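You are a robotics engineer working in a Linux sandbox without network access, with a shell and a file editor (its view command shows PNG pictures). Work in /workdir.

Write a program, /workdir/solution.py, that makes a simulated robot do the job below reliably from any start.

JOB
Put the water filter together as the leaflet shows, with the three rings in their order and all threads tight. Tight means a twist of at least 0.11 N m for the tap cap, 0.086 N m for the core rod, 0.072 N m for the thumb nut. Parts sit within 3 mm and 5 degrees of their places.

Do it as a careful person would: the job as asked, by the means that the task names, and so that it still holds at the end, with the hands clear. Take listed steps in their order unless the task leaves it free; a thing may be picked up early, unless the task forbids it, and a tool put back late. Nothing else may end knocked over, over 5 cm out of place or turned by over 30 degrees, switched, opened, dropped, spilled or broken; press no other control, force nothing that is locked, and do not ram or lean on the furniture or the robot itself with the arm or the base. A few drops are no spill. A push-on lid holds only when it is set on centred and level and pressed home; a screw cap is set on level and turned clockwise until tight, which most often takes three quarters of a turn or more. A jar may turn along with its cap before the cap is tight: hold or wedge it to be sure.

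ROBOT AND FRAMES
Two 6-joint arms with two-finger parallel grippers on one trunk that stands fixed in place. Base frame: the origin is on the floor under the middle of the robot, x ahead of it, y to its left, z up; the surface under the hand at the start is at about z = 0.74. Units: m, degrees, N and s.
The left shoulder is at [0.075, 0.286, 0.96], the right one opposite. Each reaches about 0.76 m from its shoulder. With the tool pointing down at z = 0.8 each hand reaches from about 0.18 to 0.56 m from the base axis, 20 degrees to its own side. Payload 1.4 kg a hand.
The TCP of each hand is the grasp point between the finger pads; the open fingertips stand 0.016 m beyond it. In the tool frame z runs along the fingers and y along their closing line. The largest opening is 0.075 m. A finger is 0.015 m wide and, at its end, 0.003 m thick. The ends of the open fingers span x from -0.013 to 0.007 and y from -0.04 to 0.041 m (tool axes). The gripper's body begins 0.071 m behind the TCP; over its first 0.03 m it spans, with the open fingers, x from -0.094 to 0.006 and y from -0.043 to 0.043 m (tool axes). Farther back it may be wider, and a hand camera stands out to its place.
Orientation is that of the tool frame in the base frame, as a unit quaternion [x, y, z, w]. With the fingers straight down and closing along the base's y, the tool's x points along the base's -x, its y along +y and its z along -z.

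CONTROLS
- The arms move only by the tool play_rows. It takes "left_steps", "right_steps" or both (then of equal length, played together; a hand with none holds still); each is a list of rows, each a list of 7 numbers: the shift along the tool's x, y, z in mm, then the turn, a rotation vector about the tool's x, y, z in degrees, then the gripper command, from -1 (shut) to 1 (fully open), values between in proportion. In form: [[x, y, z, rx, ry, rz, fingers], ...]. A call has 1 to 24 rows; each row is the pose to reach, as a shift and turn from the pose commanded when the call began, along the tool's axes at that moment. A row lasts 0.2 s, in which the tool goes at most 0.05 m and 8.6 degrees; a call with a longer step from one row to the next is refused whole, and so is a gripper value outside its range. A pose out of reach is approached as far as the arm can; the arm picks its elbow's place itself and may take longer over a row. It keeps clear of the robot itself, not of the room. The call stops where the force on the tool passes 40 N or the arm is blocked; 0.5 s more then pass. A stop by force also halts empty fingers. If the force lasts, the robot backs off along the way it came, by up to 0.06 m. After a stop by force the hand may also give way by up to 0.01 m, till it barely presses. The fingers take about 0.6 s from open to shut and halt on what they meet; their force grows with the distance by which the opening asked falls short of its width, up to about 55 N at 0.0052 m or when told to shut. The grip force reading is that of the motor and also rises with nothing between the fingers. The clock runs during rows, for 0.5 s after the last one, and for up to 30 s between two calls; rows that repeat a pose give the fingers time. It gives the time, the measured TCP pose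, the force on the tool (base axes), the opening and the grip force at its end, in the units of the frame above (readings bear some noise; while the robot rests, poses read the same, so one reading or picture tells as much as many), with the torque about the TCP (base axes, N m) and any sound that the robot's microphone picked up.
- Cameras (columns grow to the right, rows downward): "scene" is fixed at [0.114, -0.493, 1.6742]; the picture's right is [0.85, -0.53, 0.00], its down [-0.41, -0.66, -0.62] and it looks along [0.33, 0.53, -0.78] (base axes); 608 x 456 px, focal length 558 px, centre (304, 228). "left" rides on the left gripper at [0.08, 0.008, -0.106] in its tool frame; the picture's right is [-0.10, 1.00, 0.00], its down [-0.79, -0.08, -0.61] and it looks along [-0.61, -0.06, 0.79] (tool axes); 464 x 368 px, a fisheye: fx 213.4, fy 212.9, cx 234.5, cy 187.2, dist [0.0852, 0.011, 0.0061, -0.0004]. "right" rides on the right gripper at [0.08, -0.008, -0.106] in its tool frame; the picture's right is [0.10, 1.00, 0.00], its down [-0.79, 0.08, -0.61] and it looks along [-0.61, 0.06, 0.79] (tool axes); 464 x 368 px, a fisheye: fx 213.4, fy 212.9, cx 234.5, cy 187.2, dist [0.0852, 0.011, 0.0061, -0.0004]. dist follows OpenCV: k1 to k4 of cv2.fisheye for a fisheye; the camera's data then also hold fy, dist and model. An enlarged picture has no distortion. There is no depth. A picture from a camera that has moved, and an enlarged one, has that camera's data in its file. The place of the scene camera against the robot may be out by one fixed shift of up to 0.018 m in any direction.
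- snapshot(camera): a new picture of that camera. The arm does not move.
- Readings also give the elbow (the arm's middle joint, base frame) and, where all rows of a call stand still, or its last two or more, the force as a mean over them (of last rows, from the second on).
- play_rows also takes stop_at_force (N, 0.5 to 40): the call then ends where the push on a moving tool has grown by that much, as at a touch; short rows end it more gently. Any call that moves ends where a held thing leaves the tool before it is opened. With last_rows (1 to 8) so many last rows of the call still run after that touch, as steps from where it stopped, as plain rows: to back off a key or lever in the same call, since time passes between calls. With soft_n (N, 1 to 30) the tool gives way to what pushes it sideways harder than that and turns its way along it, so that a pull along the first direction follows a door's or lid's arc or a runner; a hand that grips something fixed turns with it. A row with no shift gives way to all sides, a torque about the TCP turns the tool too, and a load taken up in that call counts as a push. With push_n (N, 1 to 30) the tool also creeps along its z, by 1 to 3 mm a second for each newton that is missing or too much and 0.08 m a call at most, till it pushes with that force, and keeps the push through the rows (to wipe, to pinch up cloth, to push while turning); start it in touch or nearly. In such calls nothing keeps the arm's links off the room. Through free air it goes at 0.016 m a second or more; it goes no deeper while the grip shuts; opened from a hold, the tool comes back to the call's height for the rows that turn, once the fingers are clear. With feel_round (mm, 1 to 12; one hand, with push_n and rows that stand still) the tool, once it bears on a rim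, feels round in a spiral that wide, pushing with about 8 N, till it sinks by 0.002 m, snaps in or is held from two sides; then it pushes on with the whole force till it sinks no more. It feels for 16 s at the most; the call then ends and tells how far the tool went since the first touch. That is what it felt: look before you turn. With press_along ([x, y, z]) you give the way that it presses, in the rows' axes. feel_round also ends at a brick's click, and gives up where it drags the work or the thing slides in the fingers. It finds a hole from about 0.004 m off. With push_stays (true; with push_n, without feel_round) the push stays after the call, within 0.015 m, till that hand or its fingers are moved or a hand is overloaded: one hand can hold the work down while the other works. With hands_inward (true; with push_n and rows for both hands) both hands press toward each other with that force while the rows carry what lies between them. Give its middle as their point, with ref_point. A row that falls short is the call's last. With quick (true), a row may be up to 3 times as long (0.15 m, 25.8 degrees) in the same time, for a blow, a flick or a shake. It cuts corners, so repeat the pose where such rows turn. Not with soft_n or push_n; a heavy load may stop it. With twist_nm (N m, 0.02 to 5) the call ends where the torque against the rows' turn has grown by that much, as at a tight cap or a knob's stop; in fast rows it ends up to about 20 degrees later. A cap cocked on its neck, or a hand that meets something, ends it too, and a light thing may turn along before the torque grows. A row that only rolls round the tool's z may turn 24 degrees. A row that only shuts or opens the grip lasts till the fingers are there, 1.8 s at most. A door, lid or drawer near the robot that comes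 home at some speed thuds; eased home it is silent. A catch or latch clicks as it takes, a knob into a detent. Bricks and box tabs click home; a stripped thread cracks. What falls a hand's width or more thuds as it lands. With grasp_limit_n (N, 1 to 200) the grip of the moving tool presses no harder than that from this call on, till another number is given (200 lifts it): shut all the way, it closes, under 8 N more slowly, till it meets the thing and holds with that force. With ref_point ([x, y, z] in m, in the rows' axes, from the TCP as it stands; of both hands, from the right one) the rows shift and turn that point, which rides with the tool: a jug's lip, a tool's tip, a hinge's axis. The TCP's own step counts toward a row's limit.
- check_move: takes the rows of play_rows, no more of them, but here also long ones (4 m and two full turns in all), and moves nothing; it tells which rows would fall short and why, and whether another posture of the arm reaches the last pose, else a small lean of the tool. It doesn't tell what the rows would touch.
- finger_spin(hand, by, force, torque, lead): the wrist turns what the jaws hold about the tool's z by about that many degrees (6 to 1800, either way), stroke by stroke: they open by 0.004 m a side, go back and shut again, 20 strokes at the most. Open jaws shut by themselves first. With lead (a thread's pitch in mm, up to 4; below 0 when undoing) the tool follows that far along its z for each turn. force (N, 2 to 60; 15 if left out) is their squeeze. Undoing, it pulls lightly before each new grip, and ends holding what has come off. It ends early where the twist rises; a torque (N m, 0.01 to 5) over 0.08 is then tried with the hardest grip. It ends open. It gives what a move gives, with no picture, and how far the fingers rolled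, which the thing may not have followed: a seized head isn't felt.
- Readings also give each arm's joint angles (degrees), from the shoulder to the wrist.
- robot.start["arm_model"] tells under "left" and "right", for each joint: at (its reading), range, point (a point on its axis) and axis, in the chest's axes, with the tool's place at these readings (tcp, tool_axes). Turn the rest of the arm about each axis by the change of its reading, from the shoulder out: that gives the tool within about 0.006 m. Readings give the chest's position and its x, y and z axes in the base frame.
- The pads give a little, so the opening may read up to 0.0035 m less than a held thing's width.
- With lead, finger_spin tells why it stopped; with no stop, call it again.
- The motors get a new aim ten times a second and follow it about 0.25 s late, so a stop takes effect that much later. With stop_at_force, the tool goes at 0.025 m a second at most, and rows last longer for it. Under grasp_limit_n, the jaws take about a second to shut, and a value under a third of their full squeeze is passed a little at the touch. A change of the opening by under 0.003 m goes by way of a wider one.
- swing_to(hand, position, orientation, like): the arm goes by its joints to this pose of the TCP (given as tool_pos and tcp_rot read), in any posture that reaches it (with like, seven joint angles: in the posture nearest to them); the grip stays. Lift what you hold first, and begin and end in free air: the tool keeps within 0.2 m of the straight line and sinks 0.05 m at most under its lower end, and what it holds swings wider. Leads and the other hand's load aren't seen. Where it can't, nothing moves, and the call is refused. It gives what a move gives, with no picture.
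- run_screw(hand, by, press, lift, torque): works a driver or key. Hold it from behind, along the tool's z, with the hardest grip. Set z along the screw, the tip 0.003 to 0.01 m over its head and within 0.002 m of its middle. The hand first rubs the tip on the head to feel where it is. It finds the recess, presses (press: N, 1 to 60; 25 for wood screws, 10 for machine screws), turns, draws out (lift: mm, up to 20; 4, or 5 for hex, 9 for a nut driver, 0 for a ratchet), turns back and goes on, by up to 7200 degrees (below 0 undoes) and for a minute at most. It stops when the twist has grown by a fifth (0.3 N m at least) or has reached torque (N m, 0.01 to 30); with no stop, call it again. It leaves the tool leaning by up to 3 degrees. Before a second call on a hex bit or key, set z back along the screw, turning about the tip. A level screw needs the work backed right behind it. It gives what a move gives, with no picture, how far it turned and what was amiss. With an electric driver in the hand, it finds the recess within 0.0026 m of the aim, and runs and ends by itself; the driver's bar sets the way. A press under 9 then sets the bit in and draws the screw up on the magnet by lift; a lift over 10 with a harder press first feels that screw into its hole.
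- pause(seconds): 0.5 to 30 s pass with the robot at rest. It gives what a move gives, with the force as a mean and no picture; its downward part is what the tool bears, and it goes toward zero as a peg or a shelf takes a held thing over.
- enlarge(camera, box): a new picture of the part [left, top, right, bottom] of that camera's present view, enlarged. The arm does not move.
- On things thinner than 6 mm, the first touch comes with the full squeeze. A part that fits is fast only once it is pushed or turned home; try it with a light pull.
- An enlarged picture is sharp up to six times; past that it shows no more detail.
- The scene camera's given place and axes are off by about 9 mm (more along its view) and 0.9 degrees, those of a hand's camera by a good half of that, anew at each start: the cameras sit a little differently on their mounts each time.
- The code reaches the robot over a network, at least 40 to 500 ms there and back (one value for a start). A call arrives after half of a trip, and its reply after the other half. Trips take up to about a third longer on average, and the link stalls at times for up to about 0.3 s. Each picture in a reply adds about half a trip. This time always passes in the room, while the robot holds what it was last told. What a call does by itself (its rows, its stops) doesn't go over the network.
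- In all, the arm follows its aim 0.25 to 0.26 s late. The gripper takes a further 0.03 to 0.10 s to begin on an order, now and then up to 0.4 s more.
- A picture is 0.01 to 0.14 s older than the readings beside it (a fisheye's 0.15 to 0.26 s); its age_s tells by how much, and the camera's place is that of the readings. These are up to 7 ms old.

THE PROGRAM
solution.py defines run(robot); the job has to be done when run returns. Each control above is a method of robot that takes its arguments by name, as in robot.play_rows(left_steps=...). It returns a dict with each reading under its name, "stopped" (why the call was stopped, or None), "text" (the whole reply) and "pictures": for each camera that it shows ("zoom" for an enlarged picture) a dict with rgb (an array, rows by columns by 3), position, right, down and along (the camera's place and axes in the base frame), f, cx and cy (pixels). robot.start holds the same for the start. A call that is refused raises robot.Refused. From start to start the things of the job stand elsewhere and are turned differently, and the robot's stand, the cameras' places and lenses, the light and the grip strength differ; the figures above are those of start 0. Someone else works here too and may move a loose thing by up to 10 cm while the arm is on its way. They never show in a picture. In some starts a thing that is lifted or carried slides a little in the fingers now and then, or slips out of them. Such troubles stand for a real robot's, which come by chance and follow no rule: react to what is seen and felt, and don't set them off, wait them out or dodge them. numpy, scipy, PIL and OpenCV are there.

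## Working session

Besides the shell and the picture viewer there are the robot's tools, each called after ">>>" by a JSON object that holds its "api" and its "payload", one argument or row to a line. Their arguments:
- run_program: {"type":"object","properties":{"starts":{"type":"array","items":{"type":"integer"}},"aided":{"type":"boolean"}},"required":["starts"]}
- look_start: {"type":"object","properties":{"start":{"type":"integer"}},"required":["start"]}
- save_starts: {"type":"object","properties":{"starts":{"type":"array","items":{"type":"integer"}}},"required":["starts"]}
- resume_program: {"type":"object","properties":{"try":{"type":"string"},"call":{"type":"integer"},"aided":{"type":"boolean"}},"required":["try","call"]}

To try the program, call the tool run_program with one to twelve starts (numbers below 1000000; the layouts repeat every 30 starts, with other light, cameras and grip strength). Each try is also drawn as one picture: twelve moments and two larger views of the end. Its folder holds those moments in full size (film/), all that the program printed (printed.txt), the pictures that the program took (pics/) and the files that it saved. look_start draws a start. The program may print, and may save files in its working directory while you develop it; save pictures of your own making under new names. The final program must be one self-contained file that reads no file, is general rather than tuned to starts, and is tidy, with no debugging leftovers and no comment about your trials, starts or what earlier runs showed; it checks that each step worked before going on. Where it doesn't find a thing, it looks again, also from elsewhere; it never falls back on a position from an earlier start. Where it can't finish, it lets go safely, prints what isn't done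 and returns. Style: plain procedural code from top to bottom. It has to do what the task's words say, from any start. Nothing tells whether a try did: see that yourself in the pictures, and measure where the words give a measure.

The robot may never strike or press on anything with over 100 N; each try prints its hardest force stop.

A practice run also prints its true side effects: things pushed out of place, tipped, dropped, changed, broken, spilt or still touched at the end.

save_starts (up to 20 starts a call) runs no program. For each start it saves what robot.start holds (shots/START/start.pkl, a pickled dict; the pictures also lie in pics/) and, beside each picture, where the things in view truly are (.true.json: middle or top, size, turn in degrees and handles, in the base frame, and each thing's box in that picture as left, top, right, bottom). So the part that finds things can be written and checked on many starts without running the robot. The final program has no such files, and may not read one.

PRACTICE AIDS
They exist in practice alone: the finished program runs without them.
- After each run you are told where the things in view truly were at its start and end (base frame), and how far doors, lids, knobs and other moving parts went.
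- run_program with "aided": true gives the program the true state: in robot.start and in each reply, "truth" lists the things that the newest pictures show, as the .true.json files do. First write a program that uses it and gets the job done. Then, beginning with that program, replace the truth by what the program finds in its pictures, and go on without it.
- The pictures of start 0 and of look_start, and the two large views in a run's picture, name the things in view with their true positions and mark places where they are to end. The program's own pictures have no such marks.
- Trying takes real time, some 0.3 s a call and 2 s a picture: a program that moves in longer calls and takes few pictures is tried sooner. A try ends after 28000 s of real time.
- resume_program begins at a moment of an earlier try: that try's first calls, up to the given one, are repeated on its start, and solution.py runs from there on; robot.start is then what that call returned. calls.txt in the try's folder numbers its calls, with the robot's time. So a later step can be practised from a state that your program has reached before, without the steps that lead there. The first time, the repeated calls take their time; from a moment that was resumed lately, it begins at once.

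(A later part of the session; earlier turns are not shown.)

View /workdir/tmp/m.png

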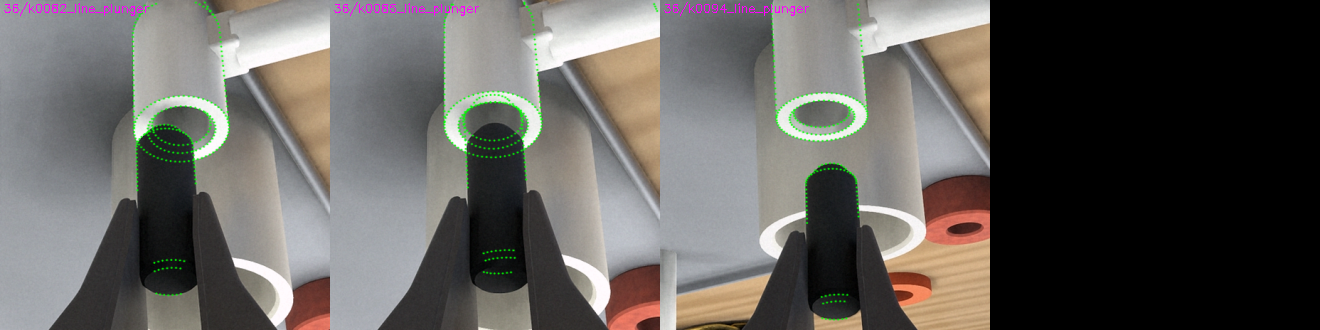

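```bash
cd /workdir && wc -l prog/*.py && cat prog/80_fit.py
```

```text
   77 prog/10_head.py
  141 prog/20_geometry.py
  238 prog/30_vision.py
  255 prog/40_find.py
  291 prog/50_motion.py
   66 prog/60_survey.py
  320 prog/70_handle.py
  332 prog/80_fit.py
   60 prog/85_run.py
   43 prog/90_dev.py
 1823 total


# ---------------------------------------------------------------- fitting

def tank_in(views, covers=()):
    """The tank's pose as these pictures of one hand show it, or None; the first of them is a whole one."""
    model, covers, best = model_of("tank"), [*covers, *others("tank")], (0.28, None)
    for reach, spins in ((16, [0]), (25, [0, -4, 4, -8, 8, -13, 13]), (110, [0])):
        T = search_table(views[0], model, things["tank"]["pose"], reach, spins, covers)
        T = fit(views[:1], model, T, (8, 0.05, 5), (3, 2), covers)[0]
        T, score, _ = fit(views, model, T, (5, 0.5, 3), (3, 2, 1.2, 0.8), covers)
        log("  see tank", place(T) - place(things["tank"]["pose"]), turn_to_upright(T), heading(T[:3, 0]), score)  #DEV
        if score > best[0] + 0.02 and lean(T) < 4 and abs(T[2, 3] - TABLE) < 12:
            best = score, T
        if best[0] > 0.52:
            break
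    if best[1] is not None:
        things["tank"].update(pose=on_table(best[1]), state="loose", mark=None)
    return best[1]


def see_tank(views, covers=()):
    T = tank_in(views, covers)
    if T is None:
        keep("lost tank", views)  #DEV
        things["tank"]["state"] = "lost"
        raise RuntimeError("the tank is not where it was")
    return T


def line_up(hand, name):
    """Look at the held part and at its place together; the tank's pose as this hand sees it."""
    model, T = model_of(name), held_pose(hand)
    close = around(name, T, 8)
    views = [look(hand), look(hand, np.vstack([close, close - 25 * Z]))]
    tips, best = tool_at(hand) @ shift(TIP), (0, T)
    for tilt in (0, -10, 10, -22, 22):
        if best[0] < 0.5:
            start = search(views[1], model, tips @ about(Y, tilt) @ inverse(tips) @ T, 10, (-6, 0, 6))
            found, score, _ = fit(views[1:], model, start, (3, 3, 0.01))
            best = max(best, (score, found), key=lambda pair: pair[0])
    score, T = best
    log("  line up", name, "in hand", place(T) - place(held_pose(hand)), turn_to_upright(T), score)  #DEV
    if score < 0.3:
        keep("unseen " + name, views)  #DEV
        raise RuntimeError("the " + name + " is not seen in the fingers")
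    arms[hand]["load"] = (name, inverse(tool_at(hand)) @ T)
    tank = see_tank(views, [(model, T)])
    log("  seen", off_seat(hand, name, tank), truly(name))  #DEV
    keep("line " + name, views, T=T, tank=tank)  #DEV
    return tank


def upright_hold(hand, tank):
    """The tool's pose, turned no more than it takes, that stands the held part at the origin parallel to the tank."""
    T = held_pose(hand)
    return turn(np.degrees(np.cross(T[:3, 2], tank[:3, 2]))) @ shift(-place(T)) @ tool_at(hand)


def off_seat(hand, name, tank):
    """The held part's offset from the axis of its place, and its height on the tank."""
    return place(inverse(tank) @ held_pose(hand)) - seat_of(name) * [1, 1, 0]


def over_seat(hand, name, tank, level):
    """The tool pose that holds the part on the axis of its place, at this height on the tank."""
    return shift(apply(tank, seat_of(name) * [1, 1, 0] + level * Z)) @ upright_hold(hand, tank)


def lower(hand, name, tank, level, mm):
    """Lower the held part along that axis; whether it got down to this height."""
    start, end = (over_seat(hand, name, tank, z) for z in (off_seat(hand, name, tank)[2], level))
    slide(hand, between(start, end, mm))
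    log("  lower", level, off_seat(hand, name, tank), truly(name))  #DEV
    return off_seat(hand, name, tank)[2] < level + 3.5


def enter(hand, name, mouth, bottom):
    """Line the held part up with the narrow place at this height and lead it in; where it catches, try anew."""
    for aside in ((0, 0), (0, 0), (1.3, 0), (-1.3, 0), (0, 1.3), (0, -1.3), (2.6, 0), (-2.6, 0)):
        tank = line_up(hand, name)
        forward = heading(-tool_at(hand)[:3, 0])
        aim = shift(about(Z, forward)[:3, :2] @ aside) @ tank
        creep(hand, over_seat(hand, name, aim, mouth + 3), 1.0, 4)
        log("  above", aside, off_seat(hand, name, tank), truly(name))  #DEV
        if lower(hand, name, aim, max(mouth - 7, bottom - 0.5), 2.5):
            return tank
        keep("stuck " + name, [look(hand, around(name, held_pose(hand), 15))])  #DEV
        slide(hand, between(tool_at(hand), over_seat(hand, name, tank, mouth + 5), 3))
    raise RuntimeError("the " + name + " does not go into its place")


def circling(T, width):
    """Poses that circle out from this one by so many mm, and back."""
    return shift(about(Z, np.arange(16) * 60)[:, :3, 0] * width * np.sin(np.linspace(0.3, np.pi, 16))[:, None]) @ T


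def bring(hand, name):
    """Carry the held part to above its place; the tank's pose as the hand sees it there."""
    tank = things["tank"]["pose"]
    held = upright_hold(hand, tank)
    lift_clear(hand)
    value = fit_merit(hand, name, held[None])[0]
    if value.max() < -2:
        set_down(hand, name, free_spot(name, hand, []))
        raise RuntimeError("the " + name + " has slid in the fingers")
    above = shift(apply(tank, seat_of(name) * [1, 1, 0] + (PART[name]["meets"][0] + 16) * Z)) @ about(Z, YAWS) @ held
    goal = above[np.argmax(value - shunned(above, "bring " + name))]
    job["misses"].append(("bring " + name, goal[:3, 1]))
    travel(hand, goal)
    return line_up(hand, name)


def insert(hand, name):
    """Carry the held part to the tank and lower it into its place, or onto its thread."""
    meets, bottom, tank = PART[name]["meets"], PART[name]["seat"] + thread_left(name), bring(hand, name)
    creep(hand, over_seat(hand, name, tank, meets[0] + 5), 2, 2)
    if len(meets) > 1 and not lower(hand, name, tank, meets[1] + 5, 6):
        raise RuntimeError("the " + name + " catches on the way to its place")
    tank = enter(hand, name, meets[-1], bottom)
    for shake in (0, 2, 4):
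        if shake:
            slide(hand, circling(over_seat(hand, name, tank, off_seat(hand, name, tank)[2] + 1), shake))
        if off_seat(hand, name, tank)[2] < bottom + 2 or lower(hand, name, tank, bottom, 6):
            down = over_seat(hand, name, tank, bottom - 0.5)
            slide(hand, circling(down, 4) if name == "cap" else [down] * 2, press=2.5)
            log("  pressed", off_seat(hand, name, tank), truly(name))  #DEV
            return
    keep("stuck " + name, [look(hand), look(hand, around(name, held_pose(hand), 20))])  #DEV
    if name in THREAD or off_seat(hand, name, tank)[2] > min(bottom + 6, meets[-1] - 3):
        raise RuntimeError("the " + name + " does not go all the way down")


def thread_left(name):
    """How far the part still has to sink on its thread."""
    _, pitch, length = THREAD.get(name, (0, 0, 0))
    return np.clip(length - job["turned"], 0, length) * pitch / 360


def on_thread(name, tank):
    return shift(apply(tank, seat_of(name) + thread_left(name) * Z))


def see_on_tank(hand, name):
    """Pictures of the part in its place, and the tank's pose as they show it."""
    T = on_thread(name, things["tank"]["pose"])
    views = [look(hand), look(hand, around(name, T, 20))]
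    return views, see_tank(views, [(model_of(name), T)])


def yaw_of(hand):
    return heading(tool_at(hand)[:3, 1]) - 90


def room_to_turn(hand, name, way, given=0):
    """For each pitch, how far the hand can go on round the part, clockwise (1) or back (-1), the first degrees given."""
    side = round((yaw_of(hand) - way * given - YAWS[0]) / 10)
    room = swing_room(hand, name, grip(name, PITCHES))[int(way < 0), :, side % len(YAWS)]
    return np.minimum(room + way * (yaw_of(hand) - YAWS[0] - 10 * side), 180)


def room_ahead(hand, name, way):
    return room_to_turn(hand, name, way)[np.abs(PITCHES - pitch_of(tool_at(hand))).argmin()]


def regrip(hand, name, way):
    """Open the fingers, swing back round the part as far as there is room, and take hold of it anew."""
    arm, change = arms[hand], np.abs(PITCHES - pitch_of(tool_at(hand)))
    rooms = room_to_turn(hand, name, -way, 20)
    best = np.where(change < 12, rooms - 2 * change, -np.inf).argmax()
    back = yaw_of(hand) + way * np.linspace(0, rooms[best], int(rooms[best] / 18) + 2)
    held = about(Z, back) @ grip(name, PITCHES[best])
    aims = [arm["q"]] * 3 + list(aims_for(hand, shift(place(held_pose(hand))) @ held))
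    follow(hand, aims, [0] + [unload(hand)] * (len(aims) - 1))
    renew_aim(hand)
    T = on_thread(name, see_on_tank(hand, name)[1])
    if np.linalg.norm(place(T) - place(things[name]["pose"])) > 18:
        rise(hand, hover(name))
        raise RuntimeError("the " + name + " is no longer between the fingers")
    creep(hand, T @ held[-1], 1.5, 2)
    shut(hand, name, T, held[-1])
    return rooms[best]


def stroke(hand, name, angle, press, **options):
    """Turn the held part clockwise, pressing down, and lead it back to where it first stood; False at a stop."""
    steps = np.linspace(0, angle, int(abs(angle) / 13) + 3)[1:]
    centre, end = place(held_pose(hand)), yaw_of(hand) - angle
    per_degree = np.r_[np.clip(job["axis"] - centre[:2], -7, 7) / 140, -np.sign(angle) * THREAD[name][1] / 360]
    path = centre + np.outer(np.abs(steps), per_degree)
    aims = aims_for(hand, shift(path) @ about(Z, -steps) @ shift(-centre) @ tool_at(hand), press)
    ran = play(hand, aims, quick=True, **options)
    job["turned"] += angle - (yaw_of(hand) - end + 180) % 360 + 180
    log("  stroke", job["turned"], ran, job["reply"][hand + "_ft_torque"][2], job["axis"] - centre[:2], place(held_pose(hand)) - path[-1], round(pitch_of(tool_at(hand))), truly(name))  #DEV
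    if not holds(hand, name):
        raise RuntimeError("the fingers have lost the " + name)
    return ran


def wind(hand, name, angle, press, **options):
    """Turn the held part by so many degrees clockwise, stroke by stroke; a stop ends it early."""
    way, goal = np.sign(angle), job["turned"] + angle
    for _ in range(int(abs(angle) / 20) + 1):
        size = way * (goal - job["turned"])
        if size < 5:
            return
        room = room_ahead(hand, name, way)
        if room < min(size, 15):
            room = regrip(hand, name, way)
        if not stroke(hand, name, way * min(size, room), press, **options):
            return


def stays_on(hand, name):
    """Whether the thread holds the held part against a light pull."""
    start = tool_at(hand)
    slide(hand, between(start, shift(8 * Z) @ start, 3))
    lifted = off_seat(hand, name, line_up(hand, name))[2] - PART[name]["seat"] - thread_left(name)
    log("  pull", lifted, place(tool_at(hand)) - place(start), truly(name))  #DEV
    if lifted > 3.5:
        job["turned"] = 0
        return False
    slide(hand, between(tool_at(hand), start, 2))
    return True


def start_thread(hand, name):
    """Give the held part its first turn, and see that the thread has caught it."""
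    job["axis"] = place(held_pose(hand))[:2]
    stroke(hand, name, max(room_ahead(hand, name, 1), 10), 2.5)
    if not stays_on(hand, name):
        raise RuntimeError("the thread has not caught the " + name)


def bite(hand, name):
    """Turn the held part a little; whether that met a tight twist, or one that drags the tank along.

    Pressing down keeps the tank from turning, but pressing on the tap would tip it."""
    before = things["tank"]["pose"]
    wind(hand, name, 8, 2 if name == "cap" else 8)
    twist = job["reply"][hand + "_ft_torque"][2] - IDLE_TWIST
    dragged = turn_of(before @ inverse(see_on_tank(hand, name)[1]))[2]
    return twist > THREAD[name][0] or dragged > 4


def screw(hand, name):
    """Turn the held part clockwise, at last in short bites, until two of them in a row find it tight."""
    length, firm = THREAD[name][2], 0
    log("  wind", name)  #DEV
    if job["turned"] == 0:
        start_thread(hand, name)
    while firm < 2:
        if job["turned"] > length + 450:
            raise RuntimeError("the " + name + " does not get tight")
        if job["turned"] < length - 40 and not firm:
            wind(hand, name, length - 30 - job["turned"], 2, twist_nm=0.15)
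        firm = firm + 1 if bite(hand, name) else 0
    if job["turned"] < length - 90:
        unscrew(hand, name)
        raise RuntimeError("the " + name + " was cocked on its thread")


def unscrew(hand, name):
    """Turn the held part back until a light pull lifts it off its thread."""
    for beyond in (30, 120, 240):
        wind(hand, name, -beyond - job["turned"], -1, twist_nm=0.4)
        if not stays_on(hand, name):
            return
    raise RuntimeError("the " + name + " does not come off its thread")


def sits(hand, name):
    """Whether the hand's pictures show the part in its place; if it has hung up above that, note where."""
    views, tank = see_on_tank(hand, name)
    covers, seat, best = [(model_of("tank"), tank)], tank @ shift(seat_of(name)), (0, None)
    for up in range(0, PART[name]["meets"][0] - PART[name]["seat"] + 6, 5):
        T, score, _ = fit(views, model_of(name), seat @ shift(up * Z), (2, 3, 0.01), covers=covers)
        share = colour_share(views[0], name, T, covers)[0]
        if score > best[0] and share > 0.4:
            best = score, T
        log("  sits", name, place(inverse(seat) @ T), turn_to_upright(T), score, share, truly(name)) if up == 0 or best[0] == score else 0  #DEV
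        if best[0] > 0.45:
            break
    keep("done " + name, views, tank=tank, T=T)  #DEV
    score, T = best
    if score < 0.3:
        things[name]["state"] = "lost"
        return False
    things[name].update(pose=shift(place(T)), state="loose")
    return np.abs(place(inverse(seat) @ T)).max() < 3.5 and lean(inverse(seat) @ T) < 4


def stand_back(hand):
    """Go to where the camera sees the whole tank."""
    at = place(things["tank"]["pose"])
    out = (at - place(arms[hand]["base"])) * [1, 1, 0]
    travel(hand, shift(at - 130 * unit(out) + 280 * Z) @ about(Z, heading(out)) @ about(Y, 166))


def pick_up(name):
    """Take a part so that it can be fitted; from an awkward place it is moved to a better one first."""
    fresh = things[name]["pose"][2, 3] < TABLE + 15
    if fresh:
        job["turned"] = 0
    elif job["turned"]:
        things[name]["pose"] = on_thread(name, things["tank"]["pose"])
    value, *how = choose_grip(name, fit_merit)
    if fresh and value < 2.5:
        park(name, [])
        value, *how = choose_grip(name, fit_merit)
    if value < 0:
        raise RuntimeError("no hand can fit the " + name)
    take(name, *how)


def put_on(name):
    """Take a part, fit it and see that it sits."""
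    if things[name]["state"] != "held":
        pick_up(name)
    hand = next(hand for hand in HANDS if arms[hand]["load"])
    if job["turned"] == 0:
        insert(hand, name)
    if name in THREAD:
        screw(hand, name)
    let_go(hand)
    if name == "lid" or name not in THREAD and not sits(hand, name):
        stand_back(hand)
        if not sits(hand, name):
            raise RuntimeError("the " + name + " does not sit in its place")
    job["fitted"].append(name)
    job["turned"] = 0
    del things[name]
```

```bash
cd /workdir && cat prog/85_run.py
```

```text
# ---------------------------------------------------------------- the job

def find_again(name):
    """Look for a lost part with both hands, the nearer one first."""
    last = place(things[name]["pose"])
    for hand in sorted(HANDS, key=lambda hand: np.linalg.norm(place(arms[hand]["base"]) - last)):
        rest(other_hand(hand))
        if name == "tank" and "deck" in job["fitted"]:
            stand_back(hand)
            tank_in([look(hand)])
        else:
            assign(look_round(hand), [name])
        if things[name]["state"] != "lost":
            return
    raise RuntimeError("the " + name + " is nowhere in sight")


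def recover():
    """After a mishap, free the hands that have lost their load and find what is lost."""
    for hand in HANDS:
        if arms[hand]["load"] and not holds(hand, arms[hand]["load"][0]):
            name = arms[hand]["load"][0]
            let_go(hand)
            things[name]["state"] = "lost"
            sight(hand, name)
    for name in list(things):
        if things[name]["state"] == "lost":
            find_again(name)


def persist(step, *what):
    """Do a step, and try it again where something goes wrong."""
    for tries_left in range(5, -1, -1):
        try:
            recover()
            return step(*what)
        except (RuntimeError, job["robot"].Refused) as trouble:
            log("TROUBLE", trouble)  #DEV
            keep("trouble")  #DEV
            if not tries_left:
                raise


def run(robot):
    set_up(robot)
    try:
        persist(survey)
        keep("mapped")  #DEV
        persist(place_tank)
        keep("carried")  #DEV
        for name in list(PART)[1:]:
            persist(put_on, name)
            log("DONE", name, truly(name))  #DEV
    except (RuntimeError, robot.Refused) as trouble:
        print("Stopped because " + str(trouble) + ". Not fitted:", ", ".join(list(PART)[1 + len(job["fitted"]):]))
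    for hand in HANDS:
        empty(hand)
        rest(hand)
```

```bash
cd /workdir && cat prog/10_head.py prog/50_motion.py
```

```text
"""Put the water filter together.

Lengths are in mm and angles in degrees; a pose is a 4 x 4 matrix. Every part is round, so it is found by laying
the edges of its half section over the hand cameras' pictures. The same sightings calibrate the two arms.
"""
import cv2
import numpy as np
from scipy.spatial.transform import Rotation

X, Y, Z = np.eye(3)
HANDS = ("left", "right")
TABLE = 740.0

# Half sections as (radius, height) above the part's underside.
RING = [(8.7, 0.65), (21.85, 0.65), (22.15, 18.9), (21, 20.1), (9.6, 20.1), (8.7, 18.9), (8.7, 0.65)]
SECTION = {
    "tank": [(0, 0), (72, 0), (70, 35), (66, 39), (8, 39), (8, 129), (4, 129), (4, 165.4), (3, 167), (0, 167)],
    "tank wall": [(65, 39), (65, 135), (62.5, 135)],
    "tap": [(0, 22), (4.8, 22), (10.5, 39), (10.5, 70), (7.5, 70), (6.5, 68.5), (6.5, 45), (0, 45)],
    "plunger": [(0, 0), (3.7, 0), (5.96, 3), (6, 34.65), (5.15, 35.85), (0, 35.85)],
    "cap": [(0, 0), (16.15, 0), (16.15, 25.2), (0, 27)],
    "deck": [(4.5, 0), (60, 0), (61, 5.9), (69.5, 5.9), (69.5, 17.9), (67.2, 17.9), (65.9, 9.8), (14.2, 9.8),
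             (14.2, 20.4), (13, 21.9), (4.4, 21.9), (4.5, 0)],
    "gasket": [(14.75, 0), (28, 0), (28.05, 9.1), (14.6, 9.1), (14.75, 0)],
    "rod": [(0, 0), (8.06, 0), (8.1, 62.7), (6.5, 63), (3.85, 63), (3.7, 84), (3, 86), (0, 86)],
    "red ring": RING, "yellow ring": RING,
    "black ring": [(8.7, 0.2), (22, 0.2), (22.35, 18.4), (21.2, 19.6), (9.7, 19.6), (8.7, 18.4), (8.7, 0.2)],
    "sleeve": [(22.8, 1.5), (28.4, 0), (28.25, 65.5), (23.95, 65.5), (23, 64), (22.8, 1.5)],
    "plate": [(5.4, 0), (28.1, 0), (28.15, 9.15), (5.55, 9.15), (5.4, 0)],
    "nut": [(0, 0), (15.2, 0), (14.95, 18.35), (0, 20)],
    "upper tank": [(62, 0), (64.5, 0), (65, 12), (62, 12), (62, 0)],
    "upper wall": [(65, 12), (65, 118), (62.6, 118)],
    "lid": [(0, 0), (60, 0), (61, 6), (67, 6), (67, 10), (11, 15), (13, 35), (11, 37), (0, 37)],
}
CLEAR = ("tank wall", "upper wall")
# Parts that are spotted by their upright sides, as darker or lighter than what lies beside them.
SLIM = {"plunger": -1, "rod": 1}
TAP = np.array([107.7, 0, 0])
ON_TAP = ("plunger", "cap")
PIECES = {"tank": [("tank wall", 0 * X), ("tap", TAP)], "upper tank": [("upper wall", 0 * X)]}

# In the leaflet's order. rims: circles (radius, height) by which the part is spotted; tips: height of the
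# fingertips on it; width: what they close on; seat: height of its underside in the finished filter; meets: the
# heights of its underside at which it has to find its way over or into something.
PART = {
    "tank": dict(colour="blue", rims=[(70, 35), (65, 135)], tips=110, width=17, seat=0, meets=[], force=40),
    "plunger": dict(colour="black", rims=[(6, 5), (6, 18), (6, 32)], tips=27, width=12, seat=46, meets=[70]),
    "cap": dict(colour="blue", rims=[(16, 1), (16, 25)], tips=15, width=32, seat=62, meets=[82, 70], force=30),
    "deck": dict(colour="blue", rims=[(69.5, 18)], tips=13.5, width=28, seat=129, meets=[167]),
    "gasket": dict(colour="orange", rims=[(28, 9)], tips=3, width=56, seat=139, meets=[167, 151]),
    "rod": dict(colour="white", rims=[(8, 42), (8, 58), (3.5, 85)], tips=44, width=16, seat=151, meets=[167], force=45),
    "red ring": dict(colour="red", rims=[(22, 19)], tips=6, width=44, seat=151, meets=[237, 214]),
    "yellow ring": dict(colour="yellow", rims=[(22, 19)], tips=6, width=44, seat=171, meets=[237, 214]),
    "black ring": dict(colour="black", rims=[(22, 19)], tips=6, width=44, seat=191, meets=[237, 214]),
    "sleeve": dict(colour="white", rims=[(28, 65)], tips=46, width=56, seat=148, meets=[237, 211]),
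    "plate": dict(colour="blue", rims=[(28, 9)], tips=3, width=56, seat=213, meets=[237]),
    "nut": dict(colour="white", rims=[(15, 18)], tips=7, width=30, seat=222, meets=[237], force=28),
    "upper tank": dict(colour=None, rims=[(64, 12), (64, 118)], tips=100, width=3.5, seat=139, meets=[245, 147], force=45),
    "lid": dict(colour="blue", rims=[(67, 10)], tips=20, width=26, seat=250, meets=[257]),
}

# The threads: the twist that is tight (N m), the pitch, and the turn from the first touch to the stop.
THREAD = {"cap": (0.11, 2.0, 1080), "rod": (0.086, 1.25, 2160), "nut": (0.072, 1.25, 2160)}
# What the joints' friction alone adds to the reading of a twist.
IDLE_TWIST = 0.1

# Ranges of hue, saturation and value.
COLOUR = {
    "blue": [(203, 232), (0.33, 1), (0.1, 1)], "red": [(-5, 12), (0.42, 1), (0.2, 1)],
    "orange": [(11, 21), (0.55, 1), (0.25, 1)], "yellow": [(39, 58), (0.48, 1), (0.25, 1)],
    "black": [(0, 360), (0, 0.4), (0, 0.42)], "white": [(0, 360), (0, 0.2), (0.45, 1)],
    "wood": [(20, 42), (0.24, 0.56), (0.2, 1)], None: [(0, 360), (0, 1), (0, 1)],
}

# Where the right hand looks at the table from: x, y, height, yaw and pitch. It rests at the last one.
VIEWPOINTS = [(330, -120, 270, 50, 5), (480, -170, 270, 0, 25), (330, -230, 250, -30, 0),
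              (510, -420, 240, 25, 22), (270, -420, 270, 30, 5)]


# ---------------------------------------------------------------- keeping clear

def hand_balls(gap):
    """Balls (x, y, z, radius) in the tool frame that fill the fingers, the gripper's body and its camera."""
    balls = []
    for z in (14, 8, 1, -8, -18, -30, -43, -58):
        r, back = np.interp(-z, [-16, 17, 60], [1.5, 4, 13]), np.interp(-z, [-16, 62], [-8, -94])
        for x in np.linspace(7 - r, back + r, int((7 - back) / (2 * r + 3)) + 1):
            balls += [(x, side * (gap / 2 + r), z, r) for side in (-1, 1)]
    balls += [(x, y, -86, 18) for x in (-10, -44, -78) for y in (-28, 0, 28)]
    balls += [(-44, 0, -120, 36), (-44, 0, -175, 68), (20, 0, -114, 9), (40, 0, -114, 9), (60, 0, -114, 9)]
    return np.array(balls + [(88, 0, -116, 20)])


def part_balls(name, T):
    """Small balls over the outside of a part."""
    model = model_of(name)
    points = corners(model, 16)
    walls = [points * [1, 1, 0] + z * Z for z in np.arange(15, points[:, 2].max(), 15)]
    outer = np.hypot(points[:, 0], points[:, 1]) > radius(name) - 0.1
    points = np.unique(np.vstack([points] + [wall[outer] for wall in walls]).round(), axis=0)
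    return np.c_[apply(T, points), np.ones(len(points))]


def gap_to(model, T, centres, radii):
    """For each ball, its distance from the model, taken as filled down to its underside; 40 at the most."""
    out = np.full(centres.shape[:-1], 40.0)
    radii = np.broadcast_to(radii, out.shape)
    middle, size = extent(model)
    near = np.linalg.norm(centres - apply(T, middle), axis=-1) - radii < size + 40
    points = apply(inverse(T), centres[near])
    for name, at in model:
        s, p = np.array(SECTION[name], float), points - at
        r, z = np.hypot(p[:, :1], p[:, 1:2]), p[:, 2:]
        side = np.abs(r - (s[1:, 0] + s[:-1, 0]) / 2) - np.abs(np.diff(s[:, 0])) / 2
        above = np.maximum(z - np.maximum(s[1:, 1], s[:-1, 1]), -z)
        out[near] = np.minimum(out[near], np.hypot(np.maximum(side, 0), np.maximum(above, 0)).min(1) - radii[near])
    return out


def ball_centres(q, balls):
    """Where the hand's balls, and five more along the forearm, lie in the arm's own frame."""
    elbow, wrist, tool = links(q)
    centres = balls @ np.swapaxes(tool[..., :3, :3], -1, -2) + place(tool)[..., None, :]
    return np.concatenate([centres, np.linspace(place(elbow), place(wrist), 5, axis=-2)], -2)


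def gap_to_body(hand, centres):
    platform = (centres + place(arms[hand]["base"]))[..., ::2] - PLATFORM
    post = np.stack([np.hypot(centres[..., 0], centres[..., 1]), centres[..., 2]], -1) - POST
    return np.linalg.norm(np.maximum([platform, post], 0), axis=-1).min(0)


def clearance(hand, q, gap, obstacles, other_tool, load=None):
    """For each set of joint angles, how far the hand, the forearm and the load stay from everything.

    The robot guards its body by its own readings, so the hand has to be clear of it by those as well."""
    balls = hand_balls(gap) if load is None else np.vstack([hand_balls(gap), part_balls(*load)])
    error, radii = arms[hand]["error"], np.r_[balls[:, 3], [40] * 5]
    centres = ball_centres(q + error[6:12], balls[:, :3] + SAG)
    least = np.minimum(gap_to_body(hand, centres) - 2, gap_to_body(hand, ball_centres(q, balls[:, :3])) - 10) - radii
    centres = apply(arm_base(hand, error), centres)
    least = np.minimum(least, np.where(radii > 5, centres[..., 2] - radii - TABLE - 8, 40))
    least = np.minimum(least, np.linalg.norm(centres - apply(other_tool, -100 * Z), axis=-1) - radii - 130)
    for model, T in obstacles:
        least = np.minimum(least, gap_to(model, T, centres, radii))
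    return least.min(-1)


# ---------------------------------------------------------------- moving

def other_hand(hand):
    return HANDS[hand == "left"]


def note_joints(hand, T):
    arm = arms[hand]
    arm["q"] = solve_arm(inverse(arm["base"]) @ T)
    arm["links"] = np.clip(arm.get("links", arm["q"]), arm["q"] - PLAY, arm["q"] + PLAY)


def read_pose(reply, hand):
    return pose(Rotation.from_quat(reply[hand + "_tcp_rot"]).as_matrix(), 1000 * np.array(reply[hand + "_tool_pos"]))


def note_reply(reply):
    job["reply"] = {k: v for k, v in reply.items() if k != "pictures"}
    for hand in HANDS:
        note_joints(hand, read_pose(reply, hand))
        arms[hand]["gap"] = 1000 * reply[hand + "_finger_gap"]


def play(hand, aims, gaps=None, **options):
    """Send joint aims and finger openings as rows; False if the robot stopped short."""
    arm = arms[hand]
    gaps = np.broadcast_to(arm["opening"] if gaps is None else gaps, len(aims))
    for first in range(0, len(aims), 24):
        chunk, openings = np.array(aims[first:first + 24]), gaps[first:first + 24]
        steps = inverse(links(arm["aim"])[2]) @ links(chunk)[2]
        rows = np.c_[place(steps), turn_of(steps), np.clip(2 * openings / WIDE_OPEN - 1, -1, 1)]
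        reply = job["robot"].play_rows(**{hand + "_steps": rows.tolist()}, **options)
        note_reply(reply)
        arm["aim"], arm["opening"] = chunk[-1], openings[-1]
        for aim in chunk:
            arm["trail"] = np.clip(arm["trail"], aim - LAG, aim + LAG)
        if reply["stopped"] or "out of reach" in reply["text"] or "short" in reply["text"]:
            arm.update(aim=arm["q"], trail=arm["q"], adrift=True)
            return False
    return True


def follow(hand, aims, gaps=None):
    ran, load = play(hand, aims, gaps, quick=True), arms[hand]["load"]
    if load and not holds(hand, load[0]):
        raise RuntimeError("the fingers have lost the " + load[0])
    if not ran:
        raise RuntimeError("the " + hand + " hand was stopped on its way")


def holds(hand, name):
    return max(PART[name]["width"] - 4.5, 0.3) < arms[hand]["gap"] < PART[name]["width"] + 0.5


def paced(way, mm, degrees, ease=0):
    """Joint angles along the way, so far apart at the most, the first and last few of them closer."""
    fine = np.vstack([np.linspace(a, b, 30) for a, b in zip(way, way[1:])])
    T = links(fine)[2]
    steps = inverse(T[:-1]) @ T[1:]
    size = np.maximum(np.linalg.norm(place(steps), axis=1) / mm, np.linalg.norm(turn_of(steps), axis=1) / degrees)
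    gone = np.r_[0, np.cumsum(np.maximum(size, np.abs(np.diff(fine, axis=0)).max(1) / 1.5 / degrees) + 1e-9)]
    speed = np.convolve(np.ones(int(gone[-1]) + 1), np.ones(ease + 1))
    return np.array([np.interp(np.cumsum(speed) / speed.sum() * gone[-1], gone, joint) for joint in fine.T]).T


def find_way(hand, goal, gap):
    """Joint angles to go through, so that the hand and its load pass over everything."""
    start, scene = arms[hand]["q"], (gap, others(), tool_at(other_hand(hand)), arms[hand]["load"])
    ends = clearance(hand, np.array([start, goal]), *scene)
    ways, up, down = [[start, goal]], [start], [goal]
    for level in TABLE + np.arange(100, 440, 55):
        up, down = up + [raised(hand, start, level)], [raised(hand, goal, level)] + down
        ways += [up + [goal], [start] + down, up + down]
    best = (-np.inf,)
    for way in ways:
        q = paced(way, 12, 5)
        tips = place(tool_at(hand, np.vstack([start, q])))
        near_ends = [end - 2 + 0.15 * np.linalg.norm(tips[1:] - tips[k], axis=1) for end, k in zip(ends, (0, -1))]
        clear = clearance(hand, q, *scene)
        spare = (clear - np.minimum(np.minimum(*near_ends), 28)).min()
        if spare >= 0:
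            return way[1:]
        if clear.min() > min(*ends, 7) - 4 and spare > best[0]:
            best = spare, way
    log("   tight way", best[0], ends)  #DEV
    if len(best) == 1:
        raise RuntimeError("the hand has no clear way")
    return best[1][1:]


def raised(hand, q, level):
    """Joint angles with the tool lifted to that level, and drawn in or leant as far as the reach demands."""
    T = tool_at(hand, q)
    inward = unit((place(arms[hand]["base"]) - place(T)) * [1, 1, 0])
    options = joints_for(hand, shift(max(level - T[2, 3], 0) * Z + np.outer(np.arange(0, 300, 15), inward)) @ T)
    return np.clip(options[np.argmax(options[:, 2] > min(q[2], 40) - 1)], LOWEST + 1, HIGHEST - 1)


def travel(hand, T, gap=None):
    """Go to a tool pose through free air."""
    arm = arms[hand]
    gap = arm["opening"] if gap is None else gap
    if gap < arm["opening"] - 3:
        follow(hand, [arm["aim"]], gap)
    goal = np.clip(joints_for(hand, T), LOWEST, HIGHEST)
    way = [arm["aim"]] + find_way(hand, goal, max(gap, arm["gap"]))
    aims = paced(way, *((45, 10) if arm["load"] else (65, 15)), ease=2)
    follow(hand, [*aims, goal], gap)
    arm["droop"] = 0
    renew_aim(hand)


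def renew_aim(hand):
    """After a stop the robot's aim is not known exactly; give it anew."""
    arm = arms[hand]
    if arm.pop("adrift", False):
        aim = arm["base"] @ links(arm["aim"])[2]
        note_reply(job["robot"].swing_to(hand=hand, position=(place(aim) / 1000).tolist(),
                                         orientation=Rotation.from_matrix(aim[:3, :3]).as_quat().tolist(),
                                         like=job["reply"][hand + "_joint angles"]))


def between(start, end, mm=5.0, degrees=4.0):
    """Poses in even steps from start to end, with the fingertips on a straight line."""
    start, end = start @ shift(TIP), end @ shift(TIP)
    move, spin = place(end) - place(start), turn_of(inverse(start) @ end)
    count = int(max(np.linalg.norm(move) / mm, np.linalg.norm(spin) / degrees)) + 1
    share = np.arange(1, count + 1)[:, None] / count
    return shift(share * move) @ start @ turn(share * spin) @ shift(-TIP)


def aims_for(hand, poses, press=0.0):
    """Aims that lead the soft joints through these poses, pressing down with so many newtons."""
    arm = arms[hand]
    path = joints_for(hand, np.array(poses))
    lead = [(arm["aim"] - arm["trail"]) / LAG]
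    for step in np.diff([arm["links"], *path], axis=0):
        lead.append(np.clip(0.7 * lead[-1] + step / 0.1, -1, 1))
    heights = (tool_at(hand, path[:, None] + np.eye(7, 6)) @ shift(TIP))[..., 2, 3]
    push = np.reshape(press, (-1, 1)) * (heights[:, 6:] - heights[:, :6]) / STIFFNESS
    return np.clip(path + arm["droop"] + (LAG + PLAY) * np.array(lead[1:]) + push, LOWEST - 1, HIGHEST + 1)


def slide(hand, poses, press=0.0):
    follow(hand, aims_for(hand, poses, press))


def creep(hand, goal, tolerance, tries=4):
    """Bring the tool to a pose near by, in free air, until the readings show it there."""
    arm = arms[hand]
    for left in range(tries, -1, -1):
        arm["droop"] = np.clip(0.4 * arm["droop"] + 0.6 * (arm["trail"] - arm["q"]), -0.7, 0.7)
        miss = apply(tool_at(hand), TIP) - apply(goal, TIP)
        trace = [*trace, miss] if left < tries else [miss]  #DEV
        if left == 0 or np.linalg.norm(miss * [1, 1, 0.5]) < tolerance:
            log("     creep", *trace)  #DEV
            return
        if np.linalg.norm(miss[:2]) > 40:
            raise RuntimeError("the hand is far from where it should be")
        slide(hand, between(tool_at(hand), goal, 10))


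# ---------------------------------------------------------------- looking

def look(hand, points=None, box=None):
    """A picture from this hand at rest: the whole, or enlarged around these points or to this box."""
    arm = arms[hand]
    size = np.array(arm["lens"]["mask"].shape[::-1])
    if points is not None:
        uv = np.clip(project(dict(arm["lens"], pose=camera_at(hand)), points), 0, size)
        half = np.clip(np.ptp(uv, axis=0).max() / 2, 35, 130)
        middle = np.clip((uv.min(0) + uv.max(0)) / 2, half, size - half)
        box = np.r_[middle - half, middle + half]
    for _ in range(3):
        if box is None:
            view = as_view(job["robot"].snapshot(camera=hand)["pictures"][hand])
        else:
            view = as_view(job["robot"].enlarge(camera=hand, box=[int(edge) for edge in box])["pictures"]["zoom"])
        before = tool_at(hand, arm["q"])
        note_joints(hand, view["pose"] @ inverse(arm["given mount"]))
        if np.linalg.norm(place(tool_at(hand, arm["q"])) - place(before)) < 0.8:
            break
        log("     still moving", place(tool_at(hand, arm["q"])) - place(before))  #DEV
    view.update(hand=hand, q=arm["links"], pose=camera_at(hand), rgb=cv2.transform(view["rgb"], arm["balance"]))
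    view["mask"] = hand_mask(view, arm["gap"])
    return view


def around(name, T, margin):
    """Points that enclose a part with some room to spare."""
    points = corners(model_of(name))
    return apply(T, points + margin * unit(points - points.mean(0)))


def find_fingers(hand):
    """Find where the camera truly sits on the hand, from a picture of the open fingers."""
    arm = arms[hand]
    points, tangents = [], []
    for side in (-1, 1):
        line = (FINGER + arm["gap"] / 2 * Y) * [1, side, 1]
        for a, b, count in zip(line[1:], line[2:], (20, 2, 8, 30)):
            points.append(np.linspace(a, b, count + 2)[1:-1])
            tangents.append(np.tile(unit(b - a), (count, 1)))
    model = np.array([np.vstack(points), np.vstack(tangents)])
    view = look(hand, apply(tool_at(hand), model[0] * [1, 1.3, 1]))
    view.update(pose=arm["given mount"], mask=0 * view["mask"])
    T = search(view, model, np.eye(4), 16, np.arange(-28, 29, 4))
    T, score, _ = fit([view], model, T, (10, 0.01, 0.01), (3, 2, 1.5))
    log("  fingers", hand, place(T), round(score, 2))  #DEV
    if score > 0.5:
        arm["mount"] = inverse(T) @ arm["given mount"]
    return score > 0.5


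def balance_colours(hand):
    """Take the colour cast out of this hand's pictures, so that its own fingers look neutral."""
    view = look(hand)
    own = cv2.erode(view["mask"], np.ones((15, 15)))[:260] > 0
    colour = view["rgb"][:260][own].mean(0)
    arms[hand]["balance"] = np.diag(colour.mean() / colour)
```

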